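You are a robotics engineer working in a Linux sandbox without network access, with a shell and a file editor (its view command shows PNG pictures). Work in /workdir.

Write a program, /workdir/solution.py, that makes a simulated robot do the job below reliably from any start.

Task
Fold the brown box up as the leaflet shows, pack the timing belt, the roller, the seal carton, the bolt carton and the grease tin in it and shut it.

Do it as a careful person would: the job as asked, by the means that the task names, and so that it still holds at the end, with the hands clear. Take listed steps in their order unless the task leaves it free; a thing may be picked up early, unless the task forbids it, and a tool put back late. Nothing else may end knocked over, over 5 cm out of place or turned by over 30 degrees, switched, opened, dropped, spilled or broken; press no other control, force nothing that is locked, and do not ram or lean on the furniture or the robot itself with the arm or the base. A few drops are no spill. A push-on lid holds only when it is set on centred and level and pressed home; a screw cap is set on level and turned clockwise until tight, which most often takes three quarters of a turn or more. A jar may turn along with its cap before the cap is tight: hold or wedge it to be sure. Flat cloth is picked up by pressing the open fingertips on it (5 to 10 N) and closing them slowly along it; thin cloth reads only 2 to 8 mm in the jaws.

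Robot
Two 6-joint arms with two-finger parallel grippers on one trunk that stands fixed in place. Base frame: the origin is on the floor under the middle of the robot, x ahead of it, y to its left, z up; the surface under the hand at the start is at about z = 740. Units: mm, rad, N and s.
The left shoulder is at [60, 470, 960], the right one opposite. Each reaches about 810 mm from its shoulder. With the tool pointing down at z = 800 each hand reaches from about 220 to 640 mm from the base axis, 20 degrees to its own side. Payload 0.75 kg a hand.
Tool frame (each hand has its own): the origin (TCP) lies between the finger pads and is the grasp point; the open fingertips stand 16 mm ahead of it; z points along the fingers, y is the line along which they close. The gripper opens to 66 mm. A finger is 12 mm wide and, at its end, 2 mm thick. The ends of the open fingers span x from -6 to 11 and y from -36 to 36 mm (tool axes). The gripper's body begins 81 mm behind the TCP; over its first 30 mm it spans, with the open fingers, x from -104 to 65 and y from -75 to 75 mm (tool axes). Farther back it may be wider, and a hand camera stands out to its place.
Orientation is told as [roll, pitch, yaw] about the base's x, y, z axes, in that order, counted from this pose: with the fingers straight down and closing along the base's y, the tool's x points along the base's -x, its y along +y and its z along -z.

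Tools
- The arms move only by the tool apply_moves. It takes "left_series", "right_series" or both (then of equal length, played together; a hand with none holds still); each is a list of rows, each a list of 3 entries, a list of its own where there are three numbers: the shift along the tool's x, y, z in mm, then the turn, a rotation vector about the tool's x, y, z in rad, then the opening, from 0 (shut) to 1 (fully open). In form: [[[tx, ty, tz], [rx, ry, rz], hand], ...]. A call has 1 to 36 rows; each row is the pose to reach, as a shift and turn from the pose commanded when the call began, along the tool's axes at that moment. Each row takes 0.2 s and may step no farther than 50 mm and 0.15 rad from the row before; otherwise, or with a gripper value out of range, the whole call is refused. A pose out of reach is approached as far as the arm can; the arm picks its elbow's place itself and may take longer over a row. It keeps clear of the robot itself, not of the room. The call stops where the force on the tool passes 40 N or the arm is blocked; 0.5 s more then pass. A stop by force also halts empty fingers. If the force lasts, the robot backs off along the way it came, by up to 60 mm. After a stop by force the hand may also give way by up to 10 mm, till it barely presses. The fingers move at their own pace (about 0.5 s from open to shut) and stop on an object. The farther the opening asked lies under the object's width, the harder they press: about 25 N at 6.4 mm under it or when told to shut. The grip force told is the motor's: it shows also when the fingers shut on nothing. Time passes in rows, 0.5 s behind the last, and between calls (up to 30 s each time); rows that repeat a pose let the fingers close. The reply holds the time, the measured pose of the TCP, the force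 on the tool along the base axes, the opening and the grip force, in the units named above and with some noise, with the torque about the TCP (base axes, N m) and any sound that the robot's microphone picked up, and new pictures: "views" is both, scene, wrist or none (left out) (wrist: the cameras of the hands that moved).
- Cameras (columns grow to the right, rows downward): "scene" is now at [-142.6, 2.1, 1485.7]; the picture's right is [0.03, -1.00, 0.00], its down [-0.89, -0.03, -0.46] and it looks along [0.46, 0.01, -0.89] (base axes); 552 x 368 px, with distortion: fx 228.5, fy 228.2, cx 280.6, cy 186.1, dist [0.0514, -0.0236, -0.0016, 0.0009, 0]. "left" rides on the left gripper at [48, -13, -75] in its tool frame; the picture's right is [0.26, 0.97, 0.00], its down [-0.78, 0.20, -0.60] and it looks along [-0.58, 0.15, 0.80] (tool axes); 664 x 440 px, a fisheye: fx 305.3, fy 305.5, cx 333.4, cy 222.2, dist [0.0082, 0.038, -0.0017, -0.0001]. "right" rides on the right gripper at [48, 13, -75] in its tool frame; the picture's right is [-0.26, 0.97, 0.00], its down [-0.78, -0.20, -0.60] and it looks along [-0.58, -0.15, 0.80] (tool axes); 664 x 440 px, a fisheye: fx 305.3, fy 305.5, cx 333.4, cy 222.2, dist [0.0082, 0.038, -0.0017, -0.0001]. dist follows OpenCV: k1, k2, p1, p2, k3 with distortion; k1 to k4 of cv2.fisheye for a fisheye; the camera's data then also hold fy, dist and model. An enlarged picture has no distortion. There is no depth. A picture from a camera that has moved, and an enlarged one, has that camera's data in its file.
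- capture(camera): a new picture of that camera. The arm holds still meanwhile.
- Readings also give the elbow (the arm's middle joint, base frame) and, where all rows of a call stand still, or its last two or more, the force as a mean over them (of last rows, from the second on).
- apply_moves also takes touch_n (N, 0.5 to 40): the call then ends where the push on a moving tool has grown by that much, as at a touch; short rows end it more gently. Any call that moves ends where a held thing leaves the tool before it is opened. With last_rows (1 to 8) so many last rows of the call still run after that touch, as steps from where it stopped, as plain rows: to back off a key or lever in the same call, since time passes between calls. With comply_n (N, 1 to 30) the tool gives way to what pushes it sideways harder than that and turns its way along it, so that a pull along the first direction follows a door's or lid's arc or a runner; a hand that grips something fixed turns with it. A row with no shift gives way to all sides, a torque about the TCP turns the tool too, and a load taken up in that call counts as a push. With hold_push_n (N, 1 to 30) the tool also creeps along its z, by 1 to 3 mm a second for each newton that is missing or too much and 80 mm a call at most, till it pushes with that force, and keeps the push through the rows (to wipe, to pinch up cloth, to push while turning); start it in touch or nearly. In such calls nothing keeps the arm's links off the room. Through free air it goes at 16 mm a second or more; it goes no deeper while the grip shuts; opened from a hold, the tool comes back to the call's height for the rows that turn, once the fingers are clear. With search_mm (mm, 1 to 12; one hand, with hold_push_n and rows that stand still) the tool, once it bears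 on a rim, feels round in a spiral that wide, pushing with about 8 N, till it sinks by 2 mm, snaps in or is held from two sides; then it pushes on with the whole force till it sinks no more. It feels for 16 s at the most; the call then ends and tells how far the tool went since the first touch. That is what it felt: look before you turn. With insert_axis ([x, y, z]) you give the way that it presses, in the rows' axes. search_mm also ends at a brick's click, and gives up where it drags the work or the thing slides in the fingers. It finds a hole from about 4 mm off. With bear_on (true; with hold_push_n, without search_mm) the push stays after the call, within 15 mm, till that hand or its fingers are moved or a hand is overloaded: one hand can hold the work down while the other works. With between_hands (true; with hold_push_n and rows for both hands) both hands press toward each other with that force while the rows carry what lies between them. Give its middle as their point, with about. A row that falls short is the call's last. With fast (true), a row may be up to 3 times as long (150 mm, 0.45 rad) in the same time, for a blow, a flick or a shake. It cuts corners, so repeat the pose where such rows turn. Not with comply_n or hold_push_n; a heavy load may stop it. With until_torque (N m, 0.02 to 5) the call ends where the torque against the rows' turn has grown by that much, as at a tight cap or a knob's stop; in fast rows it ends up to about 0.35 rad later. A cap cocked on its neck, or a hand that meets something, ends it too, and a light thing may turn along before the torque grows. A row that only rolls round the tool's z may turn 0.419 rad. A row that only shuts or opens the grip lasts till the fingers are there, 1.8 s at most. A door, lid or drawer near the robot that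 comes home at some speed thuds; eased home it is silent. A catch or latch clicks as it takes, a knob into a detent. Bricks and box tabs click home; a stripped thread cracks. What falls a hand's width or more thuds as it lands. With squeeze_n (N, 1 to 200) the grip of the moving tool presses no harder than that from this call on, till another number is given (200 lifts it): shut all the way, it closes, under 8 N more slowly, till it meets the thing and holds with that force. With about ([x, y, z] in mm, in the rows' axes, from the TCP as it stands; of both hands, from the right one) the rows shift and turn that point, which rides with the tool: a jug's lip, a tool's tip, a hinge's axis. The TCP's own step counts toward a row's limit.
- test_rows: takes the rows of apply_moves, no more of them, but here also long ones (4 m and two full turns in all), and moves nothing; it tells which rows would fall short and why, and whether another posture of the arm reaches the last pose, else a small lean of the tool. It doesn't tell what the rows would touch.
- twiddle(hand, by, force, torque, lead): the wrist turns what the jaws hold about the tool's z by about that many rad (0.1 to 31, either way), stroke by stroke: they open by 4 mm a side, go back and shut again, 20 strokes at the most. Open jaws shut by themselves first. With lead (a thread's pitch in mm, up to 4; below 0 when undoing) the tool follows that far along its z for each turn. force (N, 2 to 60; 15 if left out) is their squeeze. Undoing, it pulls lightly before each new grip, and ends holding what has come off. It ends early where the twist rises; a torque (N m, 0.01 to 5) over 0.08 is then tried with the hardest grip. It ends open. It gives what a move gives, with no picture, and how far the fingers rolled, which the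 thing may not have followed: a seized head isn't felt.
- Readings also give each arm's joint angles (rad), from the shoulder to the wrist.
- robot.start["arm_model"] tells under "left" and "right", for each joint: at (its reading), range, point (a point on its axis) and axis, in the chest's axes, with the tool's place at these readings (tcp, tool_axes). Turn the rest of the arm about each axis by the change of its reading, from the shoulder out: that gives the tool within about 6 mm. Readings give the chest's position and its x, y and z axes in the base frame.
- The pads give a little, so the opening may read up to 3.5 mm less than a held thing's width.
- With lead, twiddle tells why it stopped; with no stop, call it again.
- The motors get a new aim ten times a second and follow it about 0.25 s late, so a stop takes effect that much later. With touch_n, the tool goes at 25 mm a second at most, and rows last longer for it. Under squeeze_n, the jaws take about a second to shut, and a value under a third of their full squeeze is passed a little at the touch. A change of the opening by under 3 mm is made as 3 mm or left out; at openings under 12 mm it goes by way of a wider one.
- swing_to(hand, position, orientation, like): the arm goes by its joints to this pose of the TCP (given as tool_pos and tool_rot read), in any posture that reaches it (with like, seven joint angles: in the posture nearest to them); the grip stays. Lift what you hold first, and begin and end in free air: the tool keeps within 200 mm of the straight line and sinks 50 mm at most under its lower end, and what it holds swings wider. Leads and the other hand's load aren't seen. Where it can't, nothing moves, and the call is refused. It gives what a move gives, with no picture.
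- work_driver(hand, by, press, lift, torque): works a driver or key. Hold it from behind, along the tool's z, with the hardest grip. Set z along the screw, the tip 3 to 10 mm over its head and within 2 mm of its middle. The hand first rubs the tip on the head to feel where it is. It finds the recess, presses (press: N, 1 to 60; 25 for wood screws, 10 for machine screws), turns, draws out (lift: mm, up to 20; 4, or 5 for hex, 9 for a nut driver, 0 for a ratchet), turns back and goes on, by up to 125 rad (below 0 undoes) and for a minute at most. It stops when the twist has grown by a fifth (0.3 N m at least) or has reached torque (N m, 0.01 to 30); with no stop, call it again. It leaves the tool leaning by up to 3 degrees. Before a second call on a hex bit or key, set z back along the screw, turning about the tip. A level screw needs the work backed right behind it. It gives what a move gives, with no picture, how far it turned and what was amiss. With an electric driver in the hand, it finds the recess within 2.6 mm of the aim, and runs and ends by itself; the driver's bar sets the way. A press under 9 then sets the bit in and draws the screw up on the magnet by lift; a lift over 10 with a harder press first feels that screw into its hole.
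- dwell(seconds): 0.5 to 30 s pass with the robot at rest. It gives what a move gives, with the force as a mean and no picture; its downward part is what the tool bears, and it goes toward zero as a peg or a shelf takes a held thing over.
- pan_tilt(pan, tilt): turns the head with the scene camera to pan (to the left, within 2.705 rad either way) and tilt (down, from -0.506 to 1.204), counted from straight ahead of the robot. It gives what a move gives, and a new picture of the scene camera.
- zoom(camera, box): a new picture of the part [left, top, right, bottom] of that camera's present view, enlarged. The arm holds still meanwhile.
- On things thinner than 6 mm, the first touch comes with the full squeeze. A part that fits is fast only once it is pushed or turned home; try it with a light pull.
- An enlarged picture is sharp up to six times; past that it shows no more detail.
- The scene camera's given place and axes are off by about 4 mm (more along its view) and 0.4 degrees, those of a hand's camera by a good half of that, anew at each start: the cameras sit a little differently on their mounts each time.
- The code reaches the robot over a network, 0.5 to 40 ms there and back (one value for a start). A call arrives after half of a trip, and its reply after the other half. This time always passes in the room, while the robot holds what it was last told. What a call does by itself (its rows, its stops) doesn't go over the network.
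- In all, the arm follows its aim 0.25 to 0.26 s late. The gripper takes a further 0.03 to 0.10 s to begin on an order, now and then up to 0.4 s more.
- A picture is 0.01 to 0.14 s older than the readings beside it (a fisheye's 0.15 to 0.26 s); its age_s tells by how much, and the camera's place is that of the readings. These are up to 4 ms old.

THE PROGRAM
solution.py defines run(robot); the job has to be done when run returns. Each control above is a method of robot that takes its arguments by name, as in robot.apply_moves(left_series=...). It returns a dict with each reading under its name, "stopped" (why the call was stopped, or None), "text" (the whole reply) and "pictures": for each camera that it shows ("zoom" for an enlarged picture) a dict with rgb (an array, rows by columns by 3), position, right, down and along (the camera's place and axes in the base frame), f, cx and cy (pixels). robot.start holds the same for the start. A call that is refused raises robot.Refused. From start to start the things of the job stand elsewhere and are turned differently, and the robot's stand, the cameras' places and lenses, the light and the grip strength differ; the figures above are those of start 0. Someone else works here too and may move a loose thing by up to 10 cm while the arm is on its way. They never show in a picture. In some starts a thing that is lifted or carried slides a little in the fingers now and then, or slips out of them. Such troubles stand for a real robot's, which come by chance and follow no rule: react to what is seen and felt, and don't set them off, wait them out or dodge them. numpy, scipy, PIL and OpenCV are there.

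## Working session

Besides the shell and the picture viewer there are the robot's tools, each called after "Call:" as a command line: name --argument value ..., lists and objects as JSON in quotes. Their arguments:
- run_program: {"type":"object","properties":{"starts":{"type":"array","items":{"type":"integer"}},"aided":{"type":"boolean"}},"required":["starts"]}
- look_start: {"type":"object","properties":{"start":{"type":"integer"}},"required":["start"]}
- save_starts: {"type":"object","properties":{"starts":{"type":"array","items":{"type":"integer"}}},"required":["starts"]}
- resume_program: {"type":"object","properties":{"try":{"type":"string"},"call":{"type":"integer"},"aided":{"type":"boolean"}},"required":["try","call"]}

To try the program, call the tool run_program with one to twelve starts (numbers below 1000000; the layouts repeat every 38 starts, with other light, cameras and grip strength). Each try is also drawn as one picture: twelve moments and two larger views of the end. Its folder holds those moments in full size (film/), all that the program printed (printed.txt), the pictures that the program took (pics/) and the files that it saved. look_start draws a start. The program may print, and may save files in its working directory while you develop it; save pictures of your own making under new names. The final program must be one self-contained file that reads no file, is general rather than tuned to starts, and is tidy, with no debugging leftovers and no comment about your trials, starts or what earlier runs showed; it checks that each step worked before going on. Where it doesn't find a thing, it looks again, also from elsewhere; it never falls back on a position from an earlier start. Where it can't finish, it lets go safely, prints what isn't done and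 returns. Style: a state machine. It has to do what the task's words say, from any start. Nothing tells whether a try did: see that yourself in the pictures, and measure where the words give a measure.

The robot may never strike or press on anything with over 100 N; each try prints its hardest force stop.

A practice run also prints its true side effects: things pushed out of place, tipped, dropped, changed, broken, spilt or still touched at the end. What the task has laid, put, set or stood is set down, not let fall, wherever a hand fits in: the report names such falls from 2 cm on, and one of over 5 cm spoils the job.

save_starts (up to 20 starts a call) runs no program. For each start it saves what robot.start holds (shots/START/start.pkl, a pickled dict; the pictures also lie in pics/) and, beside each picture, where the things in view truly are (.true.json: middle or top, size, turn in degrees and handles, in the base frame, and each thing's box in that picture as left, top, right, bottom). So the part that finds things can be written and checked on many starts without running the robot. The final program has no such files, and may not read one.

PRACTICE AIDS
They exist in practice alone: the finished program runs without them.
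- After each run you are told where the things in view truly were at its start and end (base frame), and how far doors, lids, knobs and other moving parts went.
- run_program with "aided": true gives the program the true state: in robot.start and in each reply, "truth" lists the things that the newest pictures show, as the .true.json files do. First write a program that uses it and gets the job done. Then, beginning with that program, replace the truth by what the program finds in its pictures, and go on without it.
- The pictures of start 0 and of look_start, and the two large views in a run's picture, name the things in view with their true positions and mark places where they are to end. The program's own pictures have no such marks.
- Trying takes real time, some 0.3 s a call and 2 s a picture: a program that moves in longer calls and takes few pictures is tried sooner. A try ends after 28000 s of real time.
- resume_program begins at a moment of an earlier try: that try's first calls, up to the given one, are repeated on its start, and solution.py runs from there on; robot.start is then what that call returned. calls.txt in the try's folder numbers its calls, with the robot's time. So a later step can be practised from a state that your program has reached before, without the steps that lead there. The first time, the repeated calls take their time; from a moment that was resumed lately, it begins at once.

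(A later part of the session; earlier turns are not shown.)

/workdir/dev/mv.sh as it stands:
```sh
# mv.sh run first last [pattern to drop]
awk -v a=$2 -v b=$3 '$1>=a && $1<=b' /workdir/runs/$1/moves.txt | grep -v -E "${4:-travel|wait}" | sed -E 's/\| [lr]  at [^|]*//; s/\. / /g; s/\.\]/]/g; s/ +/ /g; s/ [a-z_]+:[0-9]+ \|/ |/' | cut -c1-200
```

```bash
cd /workdir; cat dev/dbg.py; sh dev/mv.sh 100_start19 88 200 'travel|wait' | head -80
```

```text
# ======== debug add-on
import pickle as _pk, glob as _gl, time as _tm, sys as _sys
np.set_printoptions(precision=1, suppress=True, linewidth=200)
_SEEN = {}; _N = [0]; _LOOKS = []; _JOB = []
STOP_AT = None
def _tn(n):
    n = n.replace('near', 'left').replace('far', 'right').replace('wing', 'lid wing')
    return 'brown box ' + ('lid flap' if n == 'flap' else n)
def _short(n): return ''.join(w[0] for w in n.split()) if n not in ('flap','far wing') else {'flap':'flap','far wing':'fwg'}[n]
class _R:
    def __init__(s, r): s.r = r; s.start = r.start; s.Refused = r.Refused; s.now = {}; s.clock = r.start['clock']; s.note(r.start)
    def note(s, rep):
        s.now = {t['name']: t for t in rep.get('truth', [])}; _SEEN.update(s.now); s.clock = rep.get('clock', s.clock)
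    def __getattr__(s, k):
        def call(**kw):
            rep = getattr(s.r, k)(**kw); _N[0] += 1; s.note(rep)
            if k == 'apply_moves' and globals().get('FILM') and _N[0] >= FILM: s.note(s.r.zoom(camera='scene', box=[130, 90, 400, 290])); _N[0] += 1
            if k == 'apply_moves':
                for l in rep['text'].split('\n'):
                    if l.startswith(('stopped', 'heard')) or 'out of reach' in l: print(f'   NOTE[{_N[0]}]', l.replace('; the commanded pose is now the measured one','').replace(' (the readings are from after the stop)','')[:200], _where())
            return rep
        return call
def _where():
    f = _sys._getframe(); out = []
    while f:
        if f.f_code.co_name not in ('_where','call','play','_play','move','run','attempt','_attempt','<module>','_run_code','_run_module_as_main','_w'): out.append(f'{f.f_code.co_name}:{f.f_lineno}')
        f = f.f_back
    return ' '.join(out[:3])
def _true_box(now):
    if 'brown box' not in now: return None
    c = now['brown box']; A = [(0, 0)]; P = [c['centre'][:2]]
    for n, p in (('left side', (-101.5, 0)), ('right side', (101.5, 0)), ('front wall', (0, -91.6)), ('back wall', (0, 91.6))):
        if 'brown box ' + n in now: A.append(p); P.append(now['brown box ' + n]['pivot'][:2])
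    A = np.array(A, float); P = np.array(P, float); a = A - A.mean(0); p = P - P.mean(0); y0 = np.radians(c['yaw'])
    y = np.arctan2((a[:, 0] * p[:, 1] - a[:, 1] * p[:, 0]).sum() + 3000 * np.sin(y0), (a * p).sum() + 3000 * np.cos(y0))
    return np.r_[P.mean(0) - yaw(y)[:2, :2] @ A.mean(0), y]
def _angs(names=None):
    now = _JOB[0].body.robot.now
    return ' '.join(f"{_short(n)}={now[_tn(n)]['now']:.0f}" for n in (names or PANELS) if _tn(n) in now and 'now' in now[_tn(n)] and (names or abs(now[_tn(n)]['now']) > 1.5))
_fit = fit_box; _LAST = {}
def fit_box(views, box, loose=(), bent=()):
    out = _fit(views, box, loose, bent); _LAST.update(views=views, box=box, loose=tuple(loose), bent=tuple(bent), q=out[1]); return out
_look = Bench.look; _vinit = View.__init__
def _vi(s, picture, *a):
    _vinit(s, picture, *a); s.rgb = picture['rgb']; s.gain = None
View.__init__ = _vi
def look(s, *loose, arm=None):
    before = s.box
    try: return _look(s, *loose, arm=arm)
    finally:
        r = s.body.robot; tb = _true_box(_SEEN); b = s.box; k = len(_LOOKS); _LOOKS.append(0)
        tr = {n: _SEEN[_tn(n)]['now'] for n in PANELS if 'now' in _SEEN.get(_tn(n), {})}
        show = [n for n in PANELS if n in loose or abs(b.angles[n] - tr.get(n, b.angles[n])) > 6]
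        print(f'  look{k}[{_N[0]}] {arm.name[0] if arm else "s"} q={_LAST["q"]:.2f} at', b.place * (1, 1, 57.3), 'err', None if tb is None else (b.place - tb) * (1, 1, 57.3),
              *[f'{_short(n)}={b.angles[n]:.0f}/{tr.get(n, np.nan):.0f}' for n in show])
        V = [dict(name=v.name, rgb=cv2.imencode('.png', v.rgb)[1], place=v.place, axes=v.axes, focal=v.focal, centre=v.centre, lens=v.lens, free=cv2.imencode('.png', np.uint8(v.free))[1]) for v in _LAST['views']]
        _pk.dump(dict(views=V, place=before.place, angles=before.angles, loose=loose, bent=_LAST['bent'], true=(tb, tr), got=(b.place, b.angles)), open(f'look{k:03d}.pkl', 'wb'))
Bench.look = look
_spot = Bench.spot
def spot(s, view, names=KINDS, *a):
    found = _spot(s, view, names, *a)
    if len(names) == 1:
        n = list(names)[0]; t = _SEEN.get(n)
        print(f'  spot {view.name[0]} {n}', *((s.items[n].foot, None if t is None else np.r_[s.items[n].foot[:2] - t['centre'][:2], (np.degrees(s.items[n].turn) - t['yaw'] + 45) % 90 - 45]) if found else ('MISSING', t and (t['centre'], t.get('tilt')))))
    return found
Bench.spot = spot
def _wrap(cls, name, show):
    f = getattr(cls, name)
    def _w(s, *a, **k):
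        out = f(s, *a, **k); print(f'  {name}[{_N[0]}]', show(s, out, *a, **k)); return out
    setattr(cls, name, _w)
_wrap(Carrying, 'plan', lambda s, o, item, goals: (item.name, round(o[0], 2), o[1] and o[1].name, o[2] and tuple(o[2]), o[3] and o[3].foot))
for _n in ('steady', 'swing_lid', 'tuck_flap', 'lift_lid', 'roll_front', 'shove_front', 'squeeze_front', 'press_front'): _wrap(Folding, _n, lambda s, o, arm, *a, **k: f'w={arm.width:.1f} ' + _angs())
_wrap(Hands, 'drag', lambda s, o, goal: goal.place)
_wrap(Carrying, 'tug', lambda s, o, item, b: item.foot)
_wrap(Bench, 'map_table', lambda s, o: (s.leaflet, [(b.centre + b.half * (1, 1, 1))[1].round() for b in s.furniture[-3:-2]], [(b.centre - b.half)[1].round() for b in s.furniture[-2:-1]], {k[:4]: v.foot[:2].round().tolist() for k, v in s.items.items()}, {k: np.r_[e[:3], np.degrees(e[6:])] for k, e in s.errors.items() if e.any()}))
_play0 = Body.play
def _play(s, plans, **o):
    want = {a: rows[-1] for a, rows in plans.items()}
    try: return _play0(s, plans, **o)
    finally:
        out = [f'{_N[0]} {_where()}']
        for a in s.arms:
            row = want.get(a, a.row); P, A = a.forward(row.joints)[:2]; w = P + A @ fingertip(0)
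            if a in want or row.push.any(): out.append(f"| {a.name[0]}{'*' if a in want else ' '} at {(w - (0, 0, TABLE)).round()} err {(a.tip() - w).round(1)} push {row.push.round()} F {np.array(s.last[a.name + '_ft_force']).round()} w {a.width:.1f}/{row.opening:.0f} g {a.squeeze:.0f}")
        with open('moves.txt', 'a') as f: f.write(' '.join(out) + ' # ' + _angs() + '\n')
Body.play = _play
def _state(job):
    b = job.bench; plain = lambda v: {k: x for k, x in v.__dict__.items() if k not in ('view', 'body', 'kind')}
    return dict(arms=[dict(offsets=a.offsets, sent=a.sent, row=tuple(a.row)) for a in job.body.arms], todo=list(job.todo), errors=b.errors, bent=set(b.bent), leaflet=b.leaflet,
                box=b.box and (b.box.place, b.box.angles), furniture=[tuple(x) for x in b.furniture], items=[(i.name, i.foot, i.turn) for i in b.items.values()],
                overview=b.overview and {k: v for k, v in plain(b.overview).items() if k not in ('colours', 'rgb')}, plan=b.floor_plan and plain(b.floor_plan), last={k: v for k, v in job.body.last.items() if k != 'pictures'}, n=_N[0], seen=dict(_SEEN))
def _restore(job, d):
    b = job.bench
    for a, x in zip(job.body.arms, d['arms']): a.offsets, a.sent, a.row = x['offsets'], x['sent'], Row(*x['row'])
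    job.todo = [s for s in job.states if list(job.states).index(s) >= list(job.states).index(globals().get('FROM') or d['todo'][0])]
    b.errors, b.bent, b.leaflet = d['errors'], d['bent'], d['leaflet']; b.box = Box(*d['box'][0], d['box'][1]); b.furniture = [Solid(*x) for x in d['furniture']]
    b.items = {i[0]: Item(*i) for i in d['items']}; b.overview = View.__new__(View); b.overview.__dict__.update(d['overview']); b.floor_plan = Patch.__new__(Patch); b.floor_plan.__dict__.update(d['plan'])
    job.body.last = d['last']; _N[0] = d['n']; _SEEN.update(d['seen'])
_attempt0 = Job.attempt
def _attempt(s, state):
    s.right.wait(0.2); L = s.body.last
    print(f'== {state} @call {_N[0]} t={L["clock"]:.0f}')
    _pk.dump(_state(s), open(f"st_{L['clock']:.1f}_{L['right_tool_pos'][0]:.0f}.pkl", 'wb'))
    if state == STOP_AT or sum(s.failures.values()) >= MAX_FAIL: return 'end'
    return _attempt0(s, state)
Job.attempt = _attempt
MAX_FAIL = 4
def run(robot):
    r = _R(robot); job = Job(r); _JOB.append(job)
    if r.clock > 1:
        fs = sorted(_gl.glob('/workdir/runs/*/st_*.pkl'), key=lambda f: (-abs(float(f.split('st_')[1].split('_')[0]) - r.clock), f)); _restore(job, _pk.load(open(fs[-1], 'rb'))); print('restored', fs[-1], r.clock)
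    if globals().get('RESYNC'):
        for a in job.body.arms:
            P = np.array([280., -a.sign * 500, 1036]); job.body.last = r.swing_to(hand=a.name, position=P.tolist(), orientation=[0, 0, 0]); a.sent = P, FINGERS_DOWN
            a.row = a.row._replace(joints=a.joints(), push=ZERO)
    try: (globals().get('EXP') or Job.run)(job)
    finally: print('final', _angs()); print(' ' * 2500)
88 descend:528 set_down:1643 | l* at [502 394 18] err [-2 -4.5 -0.2] push [0 0 0] F [-0 -0 -0] w 42.5/0 g 32 # 
89 set_down:1644 carry:1655 | l* at [502 394 11] err [-2.4 -4.6 -0.3] push [ 0 0 -3] F [-3 0 9] w 42.5/0 g 31 # 
90 set_down:1647 carry:1655 | l* at [502 394 86] err [-0.4 -4.2 -3 ] push [0 0 0] F [-0 0 -2] w 51.5/52 g 0 # 
94 approach:1114 drag:1179 | r* at [343 -89 14] err [-1.1 0.3 1.3] push [0 0 0] F [-0 -1 2] w 65.9/66 g 0 # 
96 approach:1114 drag:1179 | l* at [266 163 14] err [-0.1 -3 1.4] push [0 0 0] F [ 0 -1 1] w 65.5/66 g 0 # 
97 drag:1180 bring:1820 | l* at [266 163 4] err [-1.9 1.4 -1 ] push [ 0 0 -17] F [-1 4 20] w 64.7/66 g 0 | r* at [343 -89 4] err [-2.3 -1.7 -0.7] push [ 0 0 -17] F [-4 -7 25] w 65.1/66 g 0 # 
98 drag:1192 bring:1820 | l* at [380 167 4] err [-101.4 -2.6 -0.2] push [ 5 0 -17] F [-1 2 7] w 64.7/66 g 0 | r* at [376 -86 4] err [-29.8 -4.5 -0.3] push [ 5 0 -17] F [ 0 -0 4] w 65.5/66 g 0 # 
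99 withdraw:1137 | l* at [280 162 90] err [ 0.8 0.7 -0.2] push [0 0 0] F [ 0 1 -3] w 65.5/66 g 0 # 
100 withdraw:1137 | r* at [348 -89 90] err [-1.9 -1.3 -1 ] push [0 0 0] F [-0 1 -2] w 65.9/66 g 0 # 
106 approach:1114 drag:1179 | r* at [351 -90 14] err [-0.3 2.2 1.2] push [0 0 0] F [0 1 1] w 65.9/66 g 0 # 
108 approach:1114 drag:1179 | l* at [276 163 14] err [-0.3 -1.5 1.8] push [0 0 0] F [ 0 -0 2] w 65.5/66 g 0 # 
109 drag:1180 bring:1820 | l* at [276 163 4] err [-3.3 3 -0.9] push [ 0 0 -17] F [-4 6 24] w 64.7/66 g 0 | r* at [351 -90 4] err [-2.3 -1.5 -0.7] push [ 0 0 -17] F [-1 -3 21] w 65.5/66 g 0 # 
110 drag:1192 bring:1820 | l* at [384 167 4] err [-94.5 -2 -0.3] push [ 5 0 -17] F [-2 3 8] w 64.7/66 g 0 | r* at [380 -87 4] err [-24.8 -6.1 -0.3] push [ 5 1 -17] F [2 1 5] w 65.5/66 g 0 # 
111 withdraw:1137 | r* at [356 -92 90] err [ 0 0 -2.3] push [0 0 0] F [ 0 0 -2] w 65.9/66 g 0 # 
112 withdraw:1137 | l* at [291 163 90] err [-1 1.3 -0.4] push [0 0 0] F [ 0 1 -2] w 65.5/66 g 0 # 
118 approach:1114 drag:1179 | r* at [359 -93 14] err [-0.8 0.5 -0.8] push [0 0 0] F [-0 -1 1] w 65.9/66 g 0 # 
120 approach:1114 drag:1179 | l* at [288 161 14] err [ 0.7 -1.5 0 ] push [0 0 0] F [ 1 -0 2] w 65.5/66 g 0 # 
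121 drag:1180 bring:1820 | l* at [288 161 4] err [-2.1 2 -1.1] push [ 0 0 -17] F [-4 5 23] w 64.7/66 g 0 | r* at [359 -93 4] err [-1.6 -1.8 -0.6] push [ 0 0 -17] F [-4 -5 26] w 65.5/66 g 0 # 
122 drag:1192 bring:1820 | l* at [388 166 4] err [-94.1 -3.1 -0.2] push [ 5 0 -17] F [-1 3 8] w 64.7/66 g 0 | r* at [383 -88 4] err [-22.6 -6.6 -0.4] push [ 5 1 -17] F [2 1 5] w 65.5/66 g 0 # 
123 withdraw:1137 | l* at [296 161 90] err [-0.9 2.4 -1 ] push [0 0 0] F [-1 -0 -3] w 65.5/66 g 0 # 
124 withdraw:1137 | r* at [361 -93 90] err [-0.7 -0.2 -1.7] push [0 0 0] F [-1 -0 -3] w 65.9/66 g 0 # 
130 approach:1114 drag:1179 | r* at [363 -93 14] err [-2.6 3 2 ] push [0 0 0] F [1 2 2] w 65.9/66 g 0 # 
132 approach:1114 drag:1179 | l* at [255 144 14] err [-1.2 -0.7 -0.2] push [0 0 0] F [-1 -0 1] w 65.5/66 g 0 # 
133 drag:1180 bring:1820 | l* at [255 144 4] err [-3.1 3.3 -0.8] push [ 0 0 -17] F [-2 5 22] w 64.7/66 g 0 | r* at [363 -93 4] err [-5.1 -1.5 -0.5] push [ 0 0 -17] F [-4 -4 25] w 65.5/66 g 0 # 
134 drag:1192 bring:1820 | l* at [351 161 4] err [-12.5 -6.2 -1.2] push [ 5 1 -17] F [-12 2 16] w 65.5/66 g 0 | r* at [384 -88 4] err [ 6.4 -6.9 -0.6] push [ 5 1 -17] F [-5 -5 18] w 65.9/66 g 0 # 
135 drag:1192 bring:1820 | l* at [410 177 4] err [-14.2 -10.7 -1.8] push [ 5 1 -17] F [-13 1 20] w 65.9/66 g 1 | r* at [388 -81 4] err [ 12.7 -10.1 -0.5] push [ 5 1 -17] F [-0 -4 16] w 65.9/66 g 0 # 
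136 drag:1192 bring:1820 | l* at [439 187 4] err [-16.4 -13.5 -1.8] push [ 5 1 -17] F [-12 -4 18] w 64.7/66 g 0 | r* at [387 -77 4] err [ 16.4 -10.2 -0.5] push [ 5 1 -17] F [ 3 -0 12] w 65.5/66 g 0 # 
137 drag:1192 bring:1820 | l* at [442 190 4] err [-16.2 -15.7 -1.8] push [ 5 1 -17] F [-9 -5 19] w 64.4/66 g 0 | r* at [383 -76 4] err [ 18.6 -11 -0.2] push [ 5 1 -17] F [8 5 6] w 65.5/66 g 0 # 
138 drag:1195 bring:1820 | l* at [426 174 72] err [-1.8 -1 -0.9] push [0 0 0] F [ 0 -1 -2] w 65.5/66 g 0 | r* at [401 -87 74] err [-0.3 1 -2 ] push [0 0 0] F [ 0 0 -3] w 65.9/66 g 0 # 
143 approach:1114 drag:1179 | r* at [414 -89 14] err [-1.4 2.4 0.3] push [0 0 0] F [1 0 2] w 65.9/66 g 0 # 
145 approach:1114 drag:1179 | l* at [396 170 14] err [-1.8 -1 1.4] push [0 0 0] F [ 1 -0 2] w 65.5/66 g 0 # 
146 drag:1180 bring:1820 | l* at [396 170 4] err [-5.4 1.9 -1.5] push [ 0 0 -17] F [-3 4 21] w 64.7/66 g 0 | r* at [414 -89 4] err [-4.1 -0.9 -0.7] push [ 0 0 -17] F [-5 -4 25] w 65.1/66 g 0 # 
147 drag:1192 bring:1820 | l* at [400 173 4] err [-7.1 -0.2 -1.7] push [ 4 3 -17] F [-12 1 18] w 65.5/66 g 0 | r* at [405 -87 4] err [ 2.1 -3.5 -0.5] push [ -5 2 -17] F [ 9 1 12] w 65.9/66 g 0 # 
148 drag:1192 bring:1820 | l* at [403 176 4] err [-8.9 -2.8 -1.6] push [ 4 3 -17] F [-8 -0 19] w 65.5/66 g 0 | r* at [396 -83 4] err [ 6.6 -6 -0.6] push [ -5 2 -17] F [11 0 11] w 65.5/66 g 0 # 
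149 drag:1192 bring:1820 | l* at [406 179 4] err [-9.9 -4.6 -1.7] push [ 4 3 -17] F [-11 1 20] w 65.9/66 g 1 | r* at [390 -80 4] err [ 8.3 -7.2 -0.4] push [ -5 2 -17] F [11 0 10] w 65.9/66 g 0 # 
150 drag:1192 bring:1820 | l* at [407 181 4] err [-10.3 -6.1 -1.7] push [ 4 3 -17] F [-7 -3 18] w 65.9/66 g 1 | r* at [387 -79 4] err [ 7.9 -7.8 -0.3] push [ -5 2 -17] F [ 9 -1 11] w 65.9/66 g 0 # 
151 drag:1195 bring:1820 | l* at [396 175 72] err [-2 -0.1 -0.5] push [0 0 0] F [-1 1 -3] w 65.5/66 g 0 | r* at [395 -87 74] err [-0.7 0.7 -2.7] push [0 0 0] F [-0 0 -2] w 65.9/66 g 0 # 
156 approach:1114 drag:1179 | r* at [411 -88 14] err [-0.6 2.3 1.5] push [0 0 0] F [0 0 1] w 65.9/66 g 0 # 
158 approach:1114 drag:1179 | l* at [398 172 14] err [-2.5 -0.9 -0.9] push [0 0 0] F [-0 0 2] w 65.5/66 g 0 # 
159 drag:1180 bring:1820 | l* at [398 172 4] err [-4.8 1.4 -1.5] push [ 0 0 -17] F [-2 3 22] w 64.7/66 g 0 | r* at [411 -88 4] err [-3.2 -1.1 -0.7] push [ 0 0 -17] F [-6 -4 21] w 65.1/66 g 0 # 
160 drag:1192 bring:1820 | l* at [400 174 4] err [-6.1 0.5 -1.6] push [ 3 2 -17] F [-7 2 17] w 65.5/66 g 0 | r* at [404 -86 4] err [ 1.4 -2.8 -0.6] push [ -5 1 -17] F [ 6 -1 12] w 65.5/66 g 0 # 
161 drag:1192 bring:1820 | l* at [402 175 4] err [-7.4 -0.8 -1.6] push [ 3 2 -17] F [-7 2 18] w 65.5/66 g 0 | r* at [397 -84 4] err [ 3.9 -4.2 -0.3] push [ -5 1 -17] F [11 2 11] w 65.9/66 g 0 # 
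162 drag:1192 bring:1820 | l* at [404 177 4] err [-8.5 -2.8 -1.6] push [ 3 2 -17] F [-10 2 19] w 65.5/66 g 0 | r* at [393 -82 4] err [ 6.2 -5.9 -0.3] push [ -5 1 -17] F [11 2 11] w 65.9/66 g 0 # 
163 drag:1192 bring:1820 | l* at [405 179 4] err [-9.3 -4.3 -1.6] push [ 3 2 -17] F [-5 -1 19] w 65.5/66 g 0 | r* at [390 -81 4] err [ 4.9 -6.4 -0.5] push [ -5 1 -17] F [ 6 -2 10] w 65.5/66 g 0 # 
164 drag:1195 bring:1820 | l* at [396 174 72] err [-2 0.3 -0.9] push [0 0 0] F [ 0 -0 -2] w 65.5/66 g 0 | r* at [395 -87 73] err [-2.3 -0.7 -2.3] push [0 0 0] F [-0 1 -2] w 65.9/66 g 0 # 
169 approach:1114 drag:1179 | r* at [409 -88 14] err [-2.8 1.6 2.8] push [0 0 0] F [-0 0 2] w 65.9/66 g 0 # 
171 approach:1114 drag:1179 | l* at [398 172 14] err [-2.7 -1.8 -0.1] push [0 0 0] F [ 0 -0 1] w 65.5/66 g 0 # 
172 drag:1180 bring:1820 | l* at [398 172 4] err [-5.1 0.4 -1.6] push [ 0 0 -17] F [-3 3 24] w 64.7/66 g 0 | r* at [409 -88 4] err [-4.4 -2.1 -0.7] push [ 0 0 -17] F [-4 -5 24] w 64.7/66 g 0 # 
173 drag:1192 bring:1820 | l* at [400 174 4] err [-6.4 -0.8 -1.6] push [ 2 2 -17] F [-6 1 22] w 65.1/66 g 0 | r* at [403 -86 4] err [-0.9 -3.6 -0.6] push [ -5 2 -17] F [ 7 -1 12] w 65.1/66 g 0 # 
174 drag:1192 bring:1820 | l* at [402 176 4] err [-6.9 -2.2 -1.5] push [ 2 2 -17] F [-7 3 20] w 65.5/66 g 0 | r* at [398 -84 4] err [ 4.1 -5.4 -0.4] push [ -5 2 -17] F [ 7 -2 8] w 65.9/66 g 0 # 
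175 drag:1192 bring:1820 | l* at [403 177 4] err [-7.8 -3.9 -1.5] push [ 2 2 -17] F [-5 -3 20] w 65.5/66 g 0 | r* at [392 -82 4] err [ 7.6 -7 -0.6] push [ -5 2 -17] F [11 2 10] w 65.5/66 g 0 # 
176 drag:1192 bring:1820 | l* at [404 179 4] err [-8.7 -5.2 -1.6] push [ 2 2 -17] F [-2 -5 18] w 65.5/66 g 0 | r* at [389 -80 4] err [ 6.4 -7.1 -0.2] push [ -5 2 -17] F [10 -1 11] w 65.5/66 g 0 # 
177 drag:1195 bring:1820 | l* at [395 174 72] err [-1.5 0.1 -0.8] push [0 0 0] F [ 1 0 -3] w 65.5/66 g 0 | r* at [395 -88 74] err [-1.5 -1.7 -1.6] push [0 0 0] F [ 1 1 -3] w 65.9/66 g 0 # 
182 approach:1114 drag:1179 | r* at [408 -87 14] err [-1.3 1.4 1.7] push [0 0 0] F [1 1 2] w 65.9/66 g 0 # 
184 approach:1114 drag:1179 | l* at [398 172 14] err [-0.5 -0.1 0.7] push [0 0 0] F [ 0 -0 1] w 65.5/66 g 0 # 
185 drag:1180 bring:1820 | l* at [398 172 4] err [-3.8 2 -1.7] push [ 0 0 -17] F [-2 3 21] w 64.7/66 g 0 | r* at [408 -87 4] err [-3.9 -2 -0.5] push [ 0 0 -17] F [-3 -6 25] w 64.7/66 g 0 # 
186 drag:1192 bring:1820 | l* at [400 174 4] err [-5 1.2 -1.6] push [ 2 2 -17] F [-6 0 19] w 65.5/66 g 0 | r* at [403 -86 4] err [-0.5 -3.6 -0.6] push [ -5 2 -17] F [ 5 -3 13] w 65.1/66 g 0 # 
187 drag:1192 bring:1820 | l* at [402 175 4] err [-6.2 -0.1 -1.5] push [ 2 2 -17] F [-7 1 18] w 65.5/66 g 0 | r* at [398 -84 4] err [ 3.9 -5.3 -0.4] push [ -5 2 -17] F [10 0 11] w 65.5/66 g 0 # 
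188 drag:1192 bring:1820 | l* at [403 177 4] err [-7 -1.6 -1.4] push [ 2 2 -17] F [-6 0 18] w 65.5/66 g 0 | r* at [393 -82 4] err [ 6.3 -6.9 -0.6] push [ -5 2 -17] F [11 0 12] w 65.9/66 g 0 # 
189 drag:1192 bring:1820 | l* at [404 178 4] err [-7.6 -2.7 -1.4] push [ 2 2 -17] F [-5 0 20] w 65.5/66 g 0 | r* at [390 -81 4] err [ 7.9 -8.1 -0.5] push [ -5 2 -17] F [10 -1 10] w 65.9/66 g 0 # 
190 drag:1195 bring:1820 | l* at [397 176 73] err [-2.7 0.8 -0.8] push [0 0 0] F [ 1 0 -2] w 65.5/66 g 0 | r* at [398 -89 73] err [ 0.5 -1.6 -2.7] push [0 0 0] F [ 0 0 -2] w 65.9/66 g 0 # 
195 approach:1114 hold:1144 | l* at [404 -7 17] err [-2.4 -0.3 -1.2] push [0 0 0] F [-3 4 2] w 65.5/66 g 0 # 
196 bear:538 hold:1145 | l* at [404 -7 7] err [-2.7 0.4 -0.8] push [ 0 0 -16] F [-4 7 20] w 65.5/66 g 0 # 
197 bear:540 hold:1145 | l* at [404 -7 7] err [-2.6 0.3 -1 ] push [ 0 0 -22] F [-5 7 29] w 65.5/66 g 0 # 
```

```bash
cd /workdir; cp -r src /tmp/src_100; sed -n 1,140p src/p1_model.py
```

```text
"""Fold a die-cut box with two arms, pack five parts into it and shut it.

Lengths are in mm and forces in N; hinge angles and leans are in degrees, joint angles and yaws in rad.
The box frame has its origin on the table under the middle of the box floor, with Y toward the lid.
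"Far" and "near" are the box's +X and -X sides.
"""
from collections import Counter, namedtuple
from functools import partial
from itertools import product

import cv2
import numpy as np
from scipy.ndimage import gaussian_filter1d

TABLE = 740.0
ZERO = np.zeros(3)
EX, EY, UP = np.eye(3)


class Trouble(Exception):
    """A step did not work; the state machine clears the hands and tries it again."""


# ------------------------------------------------------------------------------------------- geometry

def unit(v):
    return np.asarray(v, float) / np.linalg.norm(v)


def rotation(vector):
    return cv2.Rodrigues(np.array(vector, float))[0]


def rotation_vector(matrix):
    return cv2.Rodrigues(np.array(matrix, float))[0].ravel()


def roll(a):
    c, s = np.cos(a), np.sin(a)
    return np.array([[1, 0, 0], [0, c, -s], [0, s, c]])


def pitch(a):
    c, s = np.cos(a), np.sin(a)
    return np.array([[c, 0, s], [0, 1, 0], [-s, 0, c]])


def yaw(a):
    c, s = np.cos(a), np.sin(a)
    return np.array([[c, -s, 0], [s, c, 0], [0, 0, 1]])


def heading(degrees):
    return np.array([np.cos(np.radians(degrees)), np.sin(np.radians(degrees))])


def tool_axes(closing, lean=ZERO):
    """Axes of a hand that points down and closes along `closing`, its wrist tilted by the vector `lean`."""
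    y = unit(closing)
    return rotation(np.cross(UP, np.radians(lean))) @ np.column_stack([np.cross(y, -UP), y, -UP])


def grid(low, high, step):
    """Points on the table, x by y."""
    x, y = np.meshgrid(np.arange(low[0], high[0], step), np.arange(low[1], high[1], step), indexing='ij')
    return np.dstack([x, y, np.full(x.shape, TABLE)])


def hull(points):
    """The corners of the convex hull of plane points, counter-clockwise, as indices."""
    return cv2.convexHull(np.asarray(points, np.float32), returnPoints=False).ravel()


def outward(polygon):
    side = np.roll(polygon, -1, 0) - polygon
    return np.c_[side[:, 1], -side[:, 0]] / np.maximum(np.linalg.norm(side, axis=1), 1e-9)[:, None]


def outside(polygon, points):
    """How far points lie beyond the sides of a convex polygon (negative inside)."""
    normals = outward(polygon)
    return (points @ normals.T - (normals * polygon).sum(1)).max(-1)


def gap(a, b):
    """The distance between two convex polygons (negative if they overlap)."""
    return max((q @ outward(p).T - (outward(p) * p).sum(1)).min(0).max() for p, q in ((a, b), (b, a)))


Solid = namedtuple('Solid', 'centre axes half')


def block(low, high, axes=np.eye(3), origin=ZERO):
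    low, high = np.array(low, float), np.array(high, float)
    return Solid(origin + axes @ (low + high) / 2, axes, (high - low) / 2)


def estimate(residuals, spread, tolerance, start):
    """Parameters that bring the residuals toward zero, outliers aside; `spread` is how large each may be."""
    x = np.array(start, float)
    for _ in range(3):
        now = residuals(x)
        slope = np.column_stack([(residuals(x + step / 1000) - now) * 1000 for step in np.diag(spread)])
        weighted = slope.T * 0.2 / (tolerance ** 2 + now ** 2)
        x -= spread * np.linalg.solve(weighted @ slope + np.eye(len(x)), weighted @ now + x / spread)
    return x


def climb(score, start, steps):
    """The nearest peak of a score, by trial steps that are halved twice."""
    x, best = np.array(start, float), score(start)
    for size in (1, 0.5, 0.25):
        for _ in range(12):
            trials = [x + sign * size * step for step in np.diag(steps) if step.any() for sign in (1, -1)]
            scores = [score(trial) for trial in trials]
            if max(scores) <= best:
                break
            x, best = trials[np.argmax(scores)], max(scores)
    return x


class Solids:
    """A set of oriented blocks that tells its distance from spheres."""

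    def __init__(self, solids):
        self.centres, self.axes, self.halves = (np.array(v) for v in zip(*solids))

    def distance(self, spheres):
        beyond = np.abs((spheres[:, :3] - self.centres[:, None]) @ self.axes) - self.halves[:, None]
        distance = np.linalg.norm(np.maximum(beyond, 0), axis=2) + np.minimum(beyond.max(2), 0)
        return (distance - spheres[:, 3]).min()


def sphere_gap(a, b):
    return (np.linalg.norm(a[:, None, :3] - b[:, :3], axis=2) - a[:, 3:] - b[:, 3]).min()


# ------------------------------------------------------------------------------------------- the things

CARD = 3.0
```

```bash
cd /workdir; sed -n 140,283p src/p1_model.py; cat src/p4_bench.py
```

```text
CARD = 3.0
WALL, WALL_TOP, INNER_WALL, LID, FLAP = 48.1, 6.7, 45.9, 173.0, 40.0
HALF_X, HALF_Y, EAR_Y, WING_X = 101.5, 91.6, 88.2, 97.0
SIDES = {'far': 1, 'near': -1}
FRONT = ('front wall', 'wall top', 'inner wall')

Panel = namedtuple('Panel', 'parent hinge axis corners')


def make_panels():
    """The blank lying flat, parents first. A positive angle lifts a panel toward its parent's inner face."""
    panels = {}

    def add(name, parent, hinge, away, outline):
        corners = np.array([(x, y, z) for z in (0, CARD) for x, y in outline], float)
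        panels[name] = Panel(parent, np.r_[hinge, CARD / 2], np.cross(away, UP), corners)

    def across(*half):
        return [(s * x, y) for x, y in half for s in (1, -1)]

    add('floor', None, (0, 0), EX, across((HALF_X, -HALF_Y), (HALF_X, HALF_Y)))
    add('front wall', 'floor', (0, -HALF_Y), -EY, across((103, -HALF_Y), (103, -139.7)))
    add('wall top', 'front wall', (0, -139.7), -EY, across((99, -139.7), (99, -146.4)))
    add('inner wall', 'wall top', (0, -146.4), -EY, across((98.7, -146.4), (95.8, -192.3)))
    add('back wall', 'floor', (0, HALF_Y), EY, across((HALF_X, HALF_Y), (HALF_X, 139.7)))
    add('lid', 'back wall', (0, 139.7), EY, across((WING_X, 139.7), (WING_X, 312.7)))
    add('flap', 'lid', (0, 312.7), EY, across((93, 312.7), (81, 352.7)))
    for end, s in SIDES.items():
        def mirrored(*outline):
            return [(s * x, y) for x, y in outline]

        add(f'{end} tab', 'inner wall', (0, -192.3), -EY,
            mirrored((38.5, -192.3), (40.5, -195.3), (71.5, -195.3), (73.5, -192.3)))
        add(f'{end} side', 'floor', (s * HALF_X, 0), s * EX,
            mirrored((HALF_X, -EAR_Y), (149.6, -EAR_Y), (149.6, EAR_Y), (HALF_X, EAR_Y)))
        add(f'{end} front ear', f'{end} side', (0, -EAR_Y), -EY,
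            mirrored((104.5, -EAR_Y), (104.5, -148.2), (137.5, -148.2), (147.6, -128.2), (147.6, -EAR_Y)))
        add(f'{end} back ear', f'{end} side', (0, EAR_Y), EY,
            mirrored((104.5, EAR_Y), (104.5, 143.2), (138, 143.2), (147.6, 123.2), (147.6, EAR_Y)))
        add(f'{end} wing', 'lid', (s * WING_X, 0), s * EX,
            mirrored((WING_X, 146), (104, 147.5), (113, 153), (122, 163), (130, 175.5), (137, 189), (137, 290.5),
                     (WING_X, 306)))
    return panels


PANELS = make_panels()


def spring_back(angle):
    """Where a crease comes to rest after it was bent this far."""
    return max(0.0, 0.65 * (angle - 15))


def spring(angle, farthest=0.0):
    """How far (rad) a crease at `angle` is strained, once it has been bent as far as `farthest`."""
    return max(0.0, np.radians(angle - max(0.0, 0.68 * (max(farthest, angle) - 15))))


class Box:
    """Where the box stands and how each crease is bent."""

    def __init__(self, x, y, turn, angles=None):
        self.place = np.array([x, y, turn], float)
        self.angles = dict(angles or dict.fromkeys(PANELS, 0.0))

    @property
    def axes(self):
        return yaw(self.place[2])

    @property
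    def origin(self):
        return np.r_[self.place[:2], TABLE]

    def at(self, *point):
        return self.origin + self.axes @ np.array(point, float)

    def local(self, point):
        return (point - self.origin) @ self.axes

    def tool(self, closing, lean=ZERO):
        return self.axes @ tool_axes(closing, lean)

    def changed(self, by=ZERO, angles=()):
        return Box(*(self.place + by), {**self.angles, **dict(angles)})

    def frames(self):
        """For each panel the turn and shift that take its flat coordinates to the base frame."""
        frames = {None: (self.axes, self.origin)}
        for name, panel in PANELS.items():
            axes, shift = frames[panel.parent]
            bend = rotation(panel.axis * np.radians(self.angles[name]))
            frames[name] = axes @ bend, shift + axes @ (panel.hinge - bend @ panel.hinge)
        del frames[None]
        return frames

    def corners(self):
        return [PANELS[name].corners @ axes.T + shift for name, (axes, shift) in self.frames().items()]

    def solids(self):
        return [block(PANELS[name].corners.min(0), PANELS[name].corners.max(0), *frame)
                for name, frame in self.frames().items()]


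# size: length, width, height; slot: its place in the box; closing: the box axis along which it is held there
Kind = namedtuple('Kind', 'size shape slot closing')
KINDS = {
    'timing belt': Kind((137, 43, 26), 'oval', (-52, 7), EX),
    'roller': Kind((50, 50, 27), 'round', (63, -29), EY),
    'seal carton': Kind((50, 50, 22), 'square', (4, 38), EY),
    'bolt carton': Kind((62, 36, 24), 'oblong', (3, -31), EX),
    'grease tin': Kind((44, 44, 24), 'round', (62, 38), EY),
}


class Item:
    """A part to be packed: the middle of its underside and the yaw of its length."""

    def __init__(self, name, foot, turn=0.0):
        self.name, self.kind = name, KINDS[name]
        self.foot, self.turn = np.array(foot, float), turn

    def outline(self, inset=0):
        length, width = np.array(self.kind.size[:2]) - 2 * inset
        if self.kind.shape in ('square', 'oblong'):
            flat = np.array([(1, 1), (-1, 1), (-1, -1), (1, -1)]) * (length / 2, width / 2)
        else:
            flat = heading(np.arange(7.5, 360, 15)).T * width / 2
            flat[:, 0] += np.sign(flat[:, 0]) * (length - width) / 2
        return flat @ yaw(self.turn)[:2, :2].T + self.foot[:2]

    def corners(self, inset=0, bottom=0):
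        return np.array([(x, y, self.foot[2] + z) for z in (bottom, self.kind.size[2]) for x, y in self.outline(inset)])

    def solid(self):
        length, width, height = self.kind.size
        return block((-length / 2, -width / 2, 0), (length / 2, width / 2, height), yaw(self.turn), self.foot)

    def spheres(self):
        length, width, height = self.kind.size
        return np.array([np.r_[self.foot + yaw(self.turn) @ (x, y, height / 2), 15]
                         for x in np.linspace(12 - length / 2, length / 2 - 12, 2 + length // 60)
                         for y in (12 - width / 2, width / 2 - 12)])


# ------------------------------------------------------------------------------------------- the bench

WORK_LOW, WORK_HIGH = np.array([215, -640]), np.array([840, 640])
TABLE_TOP = block((0, -1500, 600), (1500, 1500, TABLE))


class Bench:
    """What is known about the table and the things on it, and the ways of looking at them."""

    def __init__(self, body):
        self.body = body
        self.errors = {'scene': np.zeros(6), 'left': np.zeros(12), 'right': np.zeros(12)}
        self.overview = self.box = self.leaflet = self.floor_plan = None
        self.furniture = [*OWN_BODY, block((520, -1500, 600), (1500, 1500, 1100))]
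        self.items, self.bent, self.doubted = {}, set(), ZERO

    def solids(self, box=False):
        """The furniture and the items, and on request the table and the box."""
        solids = self.furniture + [item.solid() for item in self.items.values()]
        return Solids(solids + ([TABLE_TOP, *self.box.solids()] if box else []))

    # ---- pictures

    def zoom(self, points):
        """An enlarged view of these points from the head."""
        pixels, size = self.overview.pixels(np.array(points, float)), self.overview.free.shape[::-1]
        frame = np.r_[np.maximum(pixels.min(0) - 4, 0), np.minimum(pixels.max(0) + 4, size)]
        picture = self.body.robot.zoom(camera='scene', box=frame.astype(int).tolist())['pictures']['zoom']
        return View(picture, self.errors['scene'], self.body.arms)

    def zoom_table(self, low, high):
        return self.zoom(list(product((low[0], high[0]), (low[1], high[1]), (TABLE, TABLE + 30))))

    def zoom_box(self):
        corners = np.vstack(self.box.corners())
        return self.zoom([*corners, *(self.box.at(x, y, 0) for x in (-200, 200) for y in (-260, 430))])

    def wrist(self, arm):
        arm.wait(0.4, views='wrist')
        return View(self.body.last['pictures'][arm.name], self.errors[arm.name], self.body.arms, arm)

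    # ---- the room

    def survey(self):
        """Find the leaflet, the blank, the items and the free parts of the table."""
        picture = self.body.robot.pan_tilt(pan=0.0, tilt=0.95)['pictures']['scene']
        self.overview = View(picture, self.errors['scene'], self.body.arms)
        view = self.zoom_table((180, -450), (760, 450))
        self.box, agreement = fit_box([view], search_box(view, Box(400, -80, 0)))
        if agreement < 0.9:
            raise Trouble('the blank is not in view')
        self.leaflet = find_leaflet(view)
        self.find_items()
        self.map_table()

    def map_table(self):
        plan = Patch(self.overview, (200, -800), (900, 800), 4, is_table)
        things = plan.cover(self.box.corners() + [item.corners() for item in self.items.values()])
        plan.marked |= cv2.dilate(things, np.ones((7, 7))) > 0
        self.floor_plan, (foot, middle) = plan, self.leaflet
        x, y = plan.ground[:, 0, 0], plan.ground[0, :, 1]
        bare = plan.marked[(x > max(foot - 330, 280)) & (x < foot + 120)].mean(0)
        right = y[(y < -400) & (bare < 0.5)].max(initial=-800)
        left = y[(y > middle + 350) & (bare < 0.85)].min(initial=800)
        self.furniture = [
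            *OWN_BODY,
            block((0, -215, 0), (60, 215, 310), pitch(np.radians(26)), np.array([foot, middle, TABLE])),
            block((foot + 40, middle - 215, TABLE), (foot + 300, middle + 215, TABLE + 80)),
            block((foot + 260, -1500, 0), (1500, 1500, 2000)),
            block((0, -1500, 0), (1500, min(right - 90, -620), 970)),
            block((250, left, 0), (1500, 1500, TABLE + 35)),
            block((foot - 120, left + 100, 0), (1500, 1500, TABLE + 320))]

    def spot(self, view, names=KINDS, low=WORK_LOW, high=WORK_HIGH):
        """Note the items that a view shows; returns their names."""
        sheet = np.r_[self.leaflet, TABLE] + [(x, y, z) for x, z in ((0, 0), (135, 280)) for y in (-205, 205)]
        found = {name: find_item(view, name, low, high, sheet) for name in names}
        for name, item in found.items():
            if item:
                self.items[name] = item
                item.foot += self.in_box(item) * CARD * (view.place - item.foot) / (view.place[2] - TABLE)
        return [name for name in found if found[name]]

    def find_items(self, names=KINDS):
        """Look over the table from the head, part by part, until these items are found; returns the missing ones."""
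        missing = list(names)
        parts = [(WORK_LOW, (WORK_HIGH[0], -150)), ((WORK_LOW[0], 100), WORK_HIGH), ((200, -300), (700, 300))]
        if len(missing) == 1 and missing[0] in self.items:
            foot = self.items[missing[0]].foot[:2]
            parts.insert(0, (foot - 150, foot + 150))
        for low, high in parts:
            if missing:
                found = self.spot(self.zoom_table(low, high), missing)
                missing = [name for name in missing if name not in found]
        return missing

    def wall_gap(self, item):
        """How far an item keeps from the walls, inside the box."""
        flat = self.box.local(item.corners())[:, :2]
        return min((flat - (-100, -83.5)).min(), ((100, 90) - flat).min())

    def in_box(self, item):
        return self.wall_gap(item) > -6

    def contents(self):
        return [item for item in self.items.values() if self.in_box(item)]

    # ---- the box

    def look(self, *loose, arm=None):
        """Measure the box's place and creases from the head, and from a hand too if one is given."""
        views = [self.zoom_box()] + ([self.wrist(arm)] if arm else [])
        for view, item in product(views, self.contents()):
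            view.hide(item.corners(-3))
        box, agreement = fit_box(views, self.box, loose, self.bent)
        if agreement < 0.9:
            views[0] = self.zoom_table((180, -500), (760, 500))
            box, agreement = max((box, agreement), fit_box(views, search_box(views[0], self.box), loose, self.bent),
                                 fit_box(views, self.box, {*loose, *self.bent}), key=lambda fit: fit[1])
        if agreement < 0.8:
            raise Trouble('the box does not look as expected')
        self.move_box(box)
        self.bent.update(loose)
        return views[0]

    def move_box(self, box):
        """Note where the box is now; what lies in it goes along."""
        for item in self.contents():
            item.foot, item.turn = box.at(*self.box.local(item.foot)), item.turn + box.place[2] - self.box.place[2]
        self.box = box

    def expect(self, **angles):
        self.box = self.box.changed(angles={name.replace('_', ' '): angle for name, angle in angles.items()})
```

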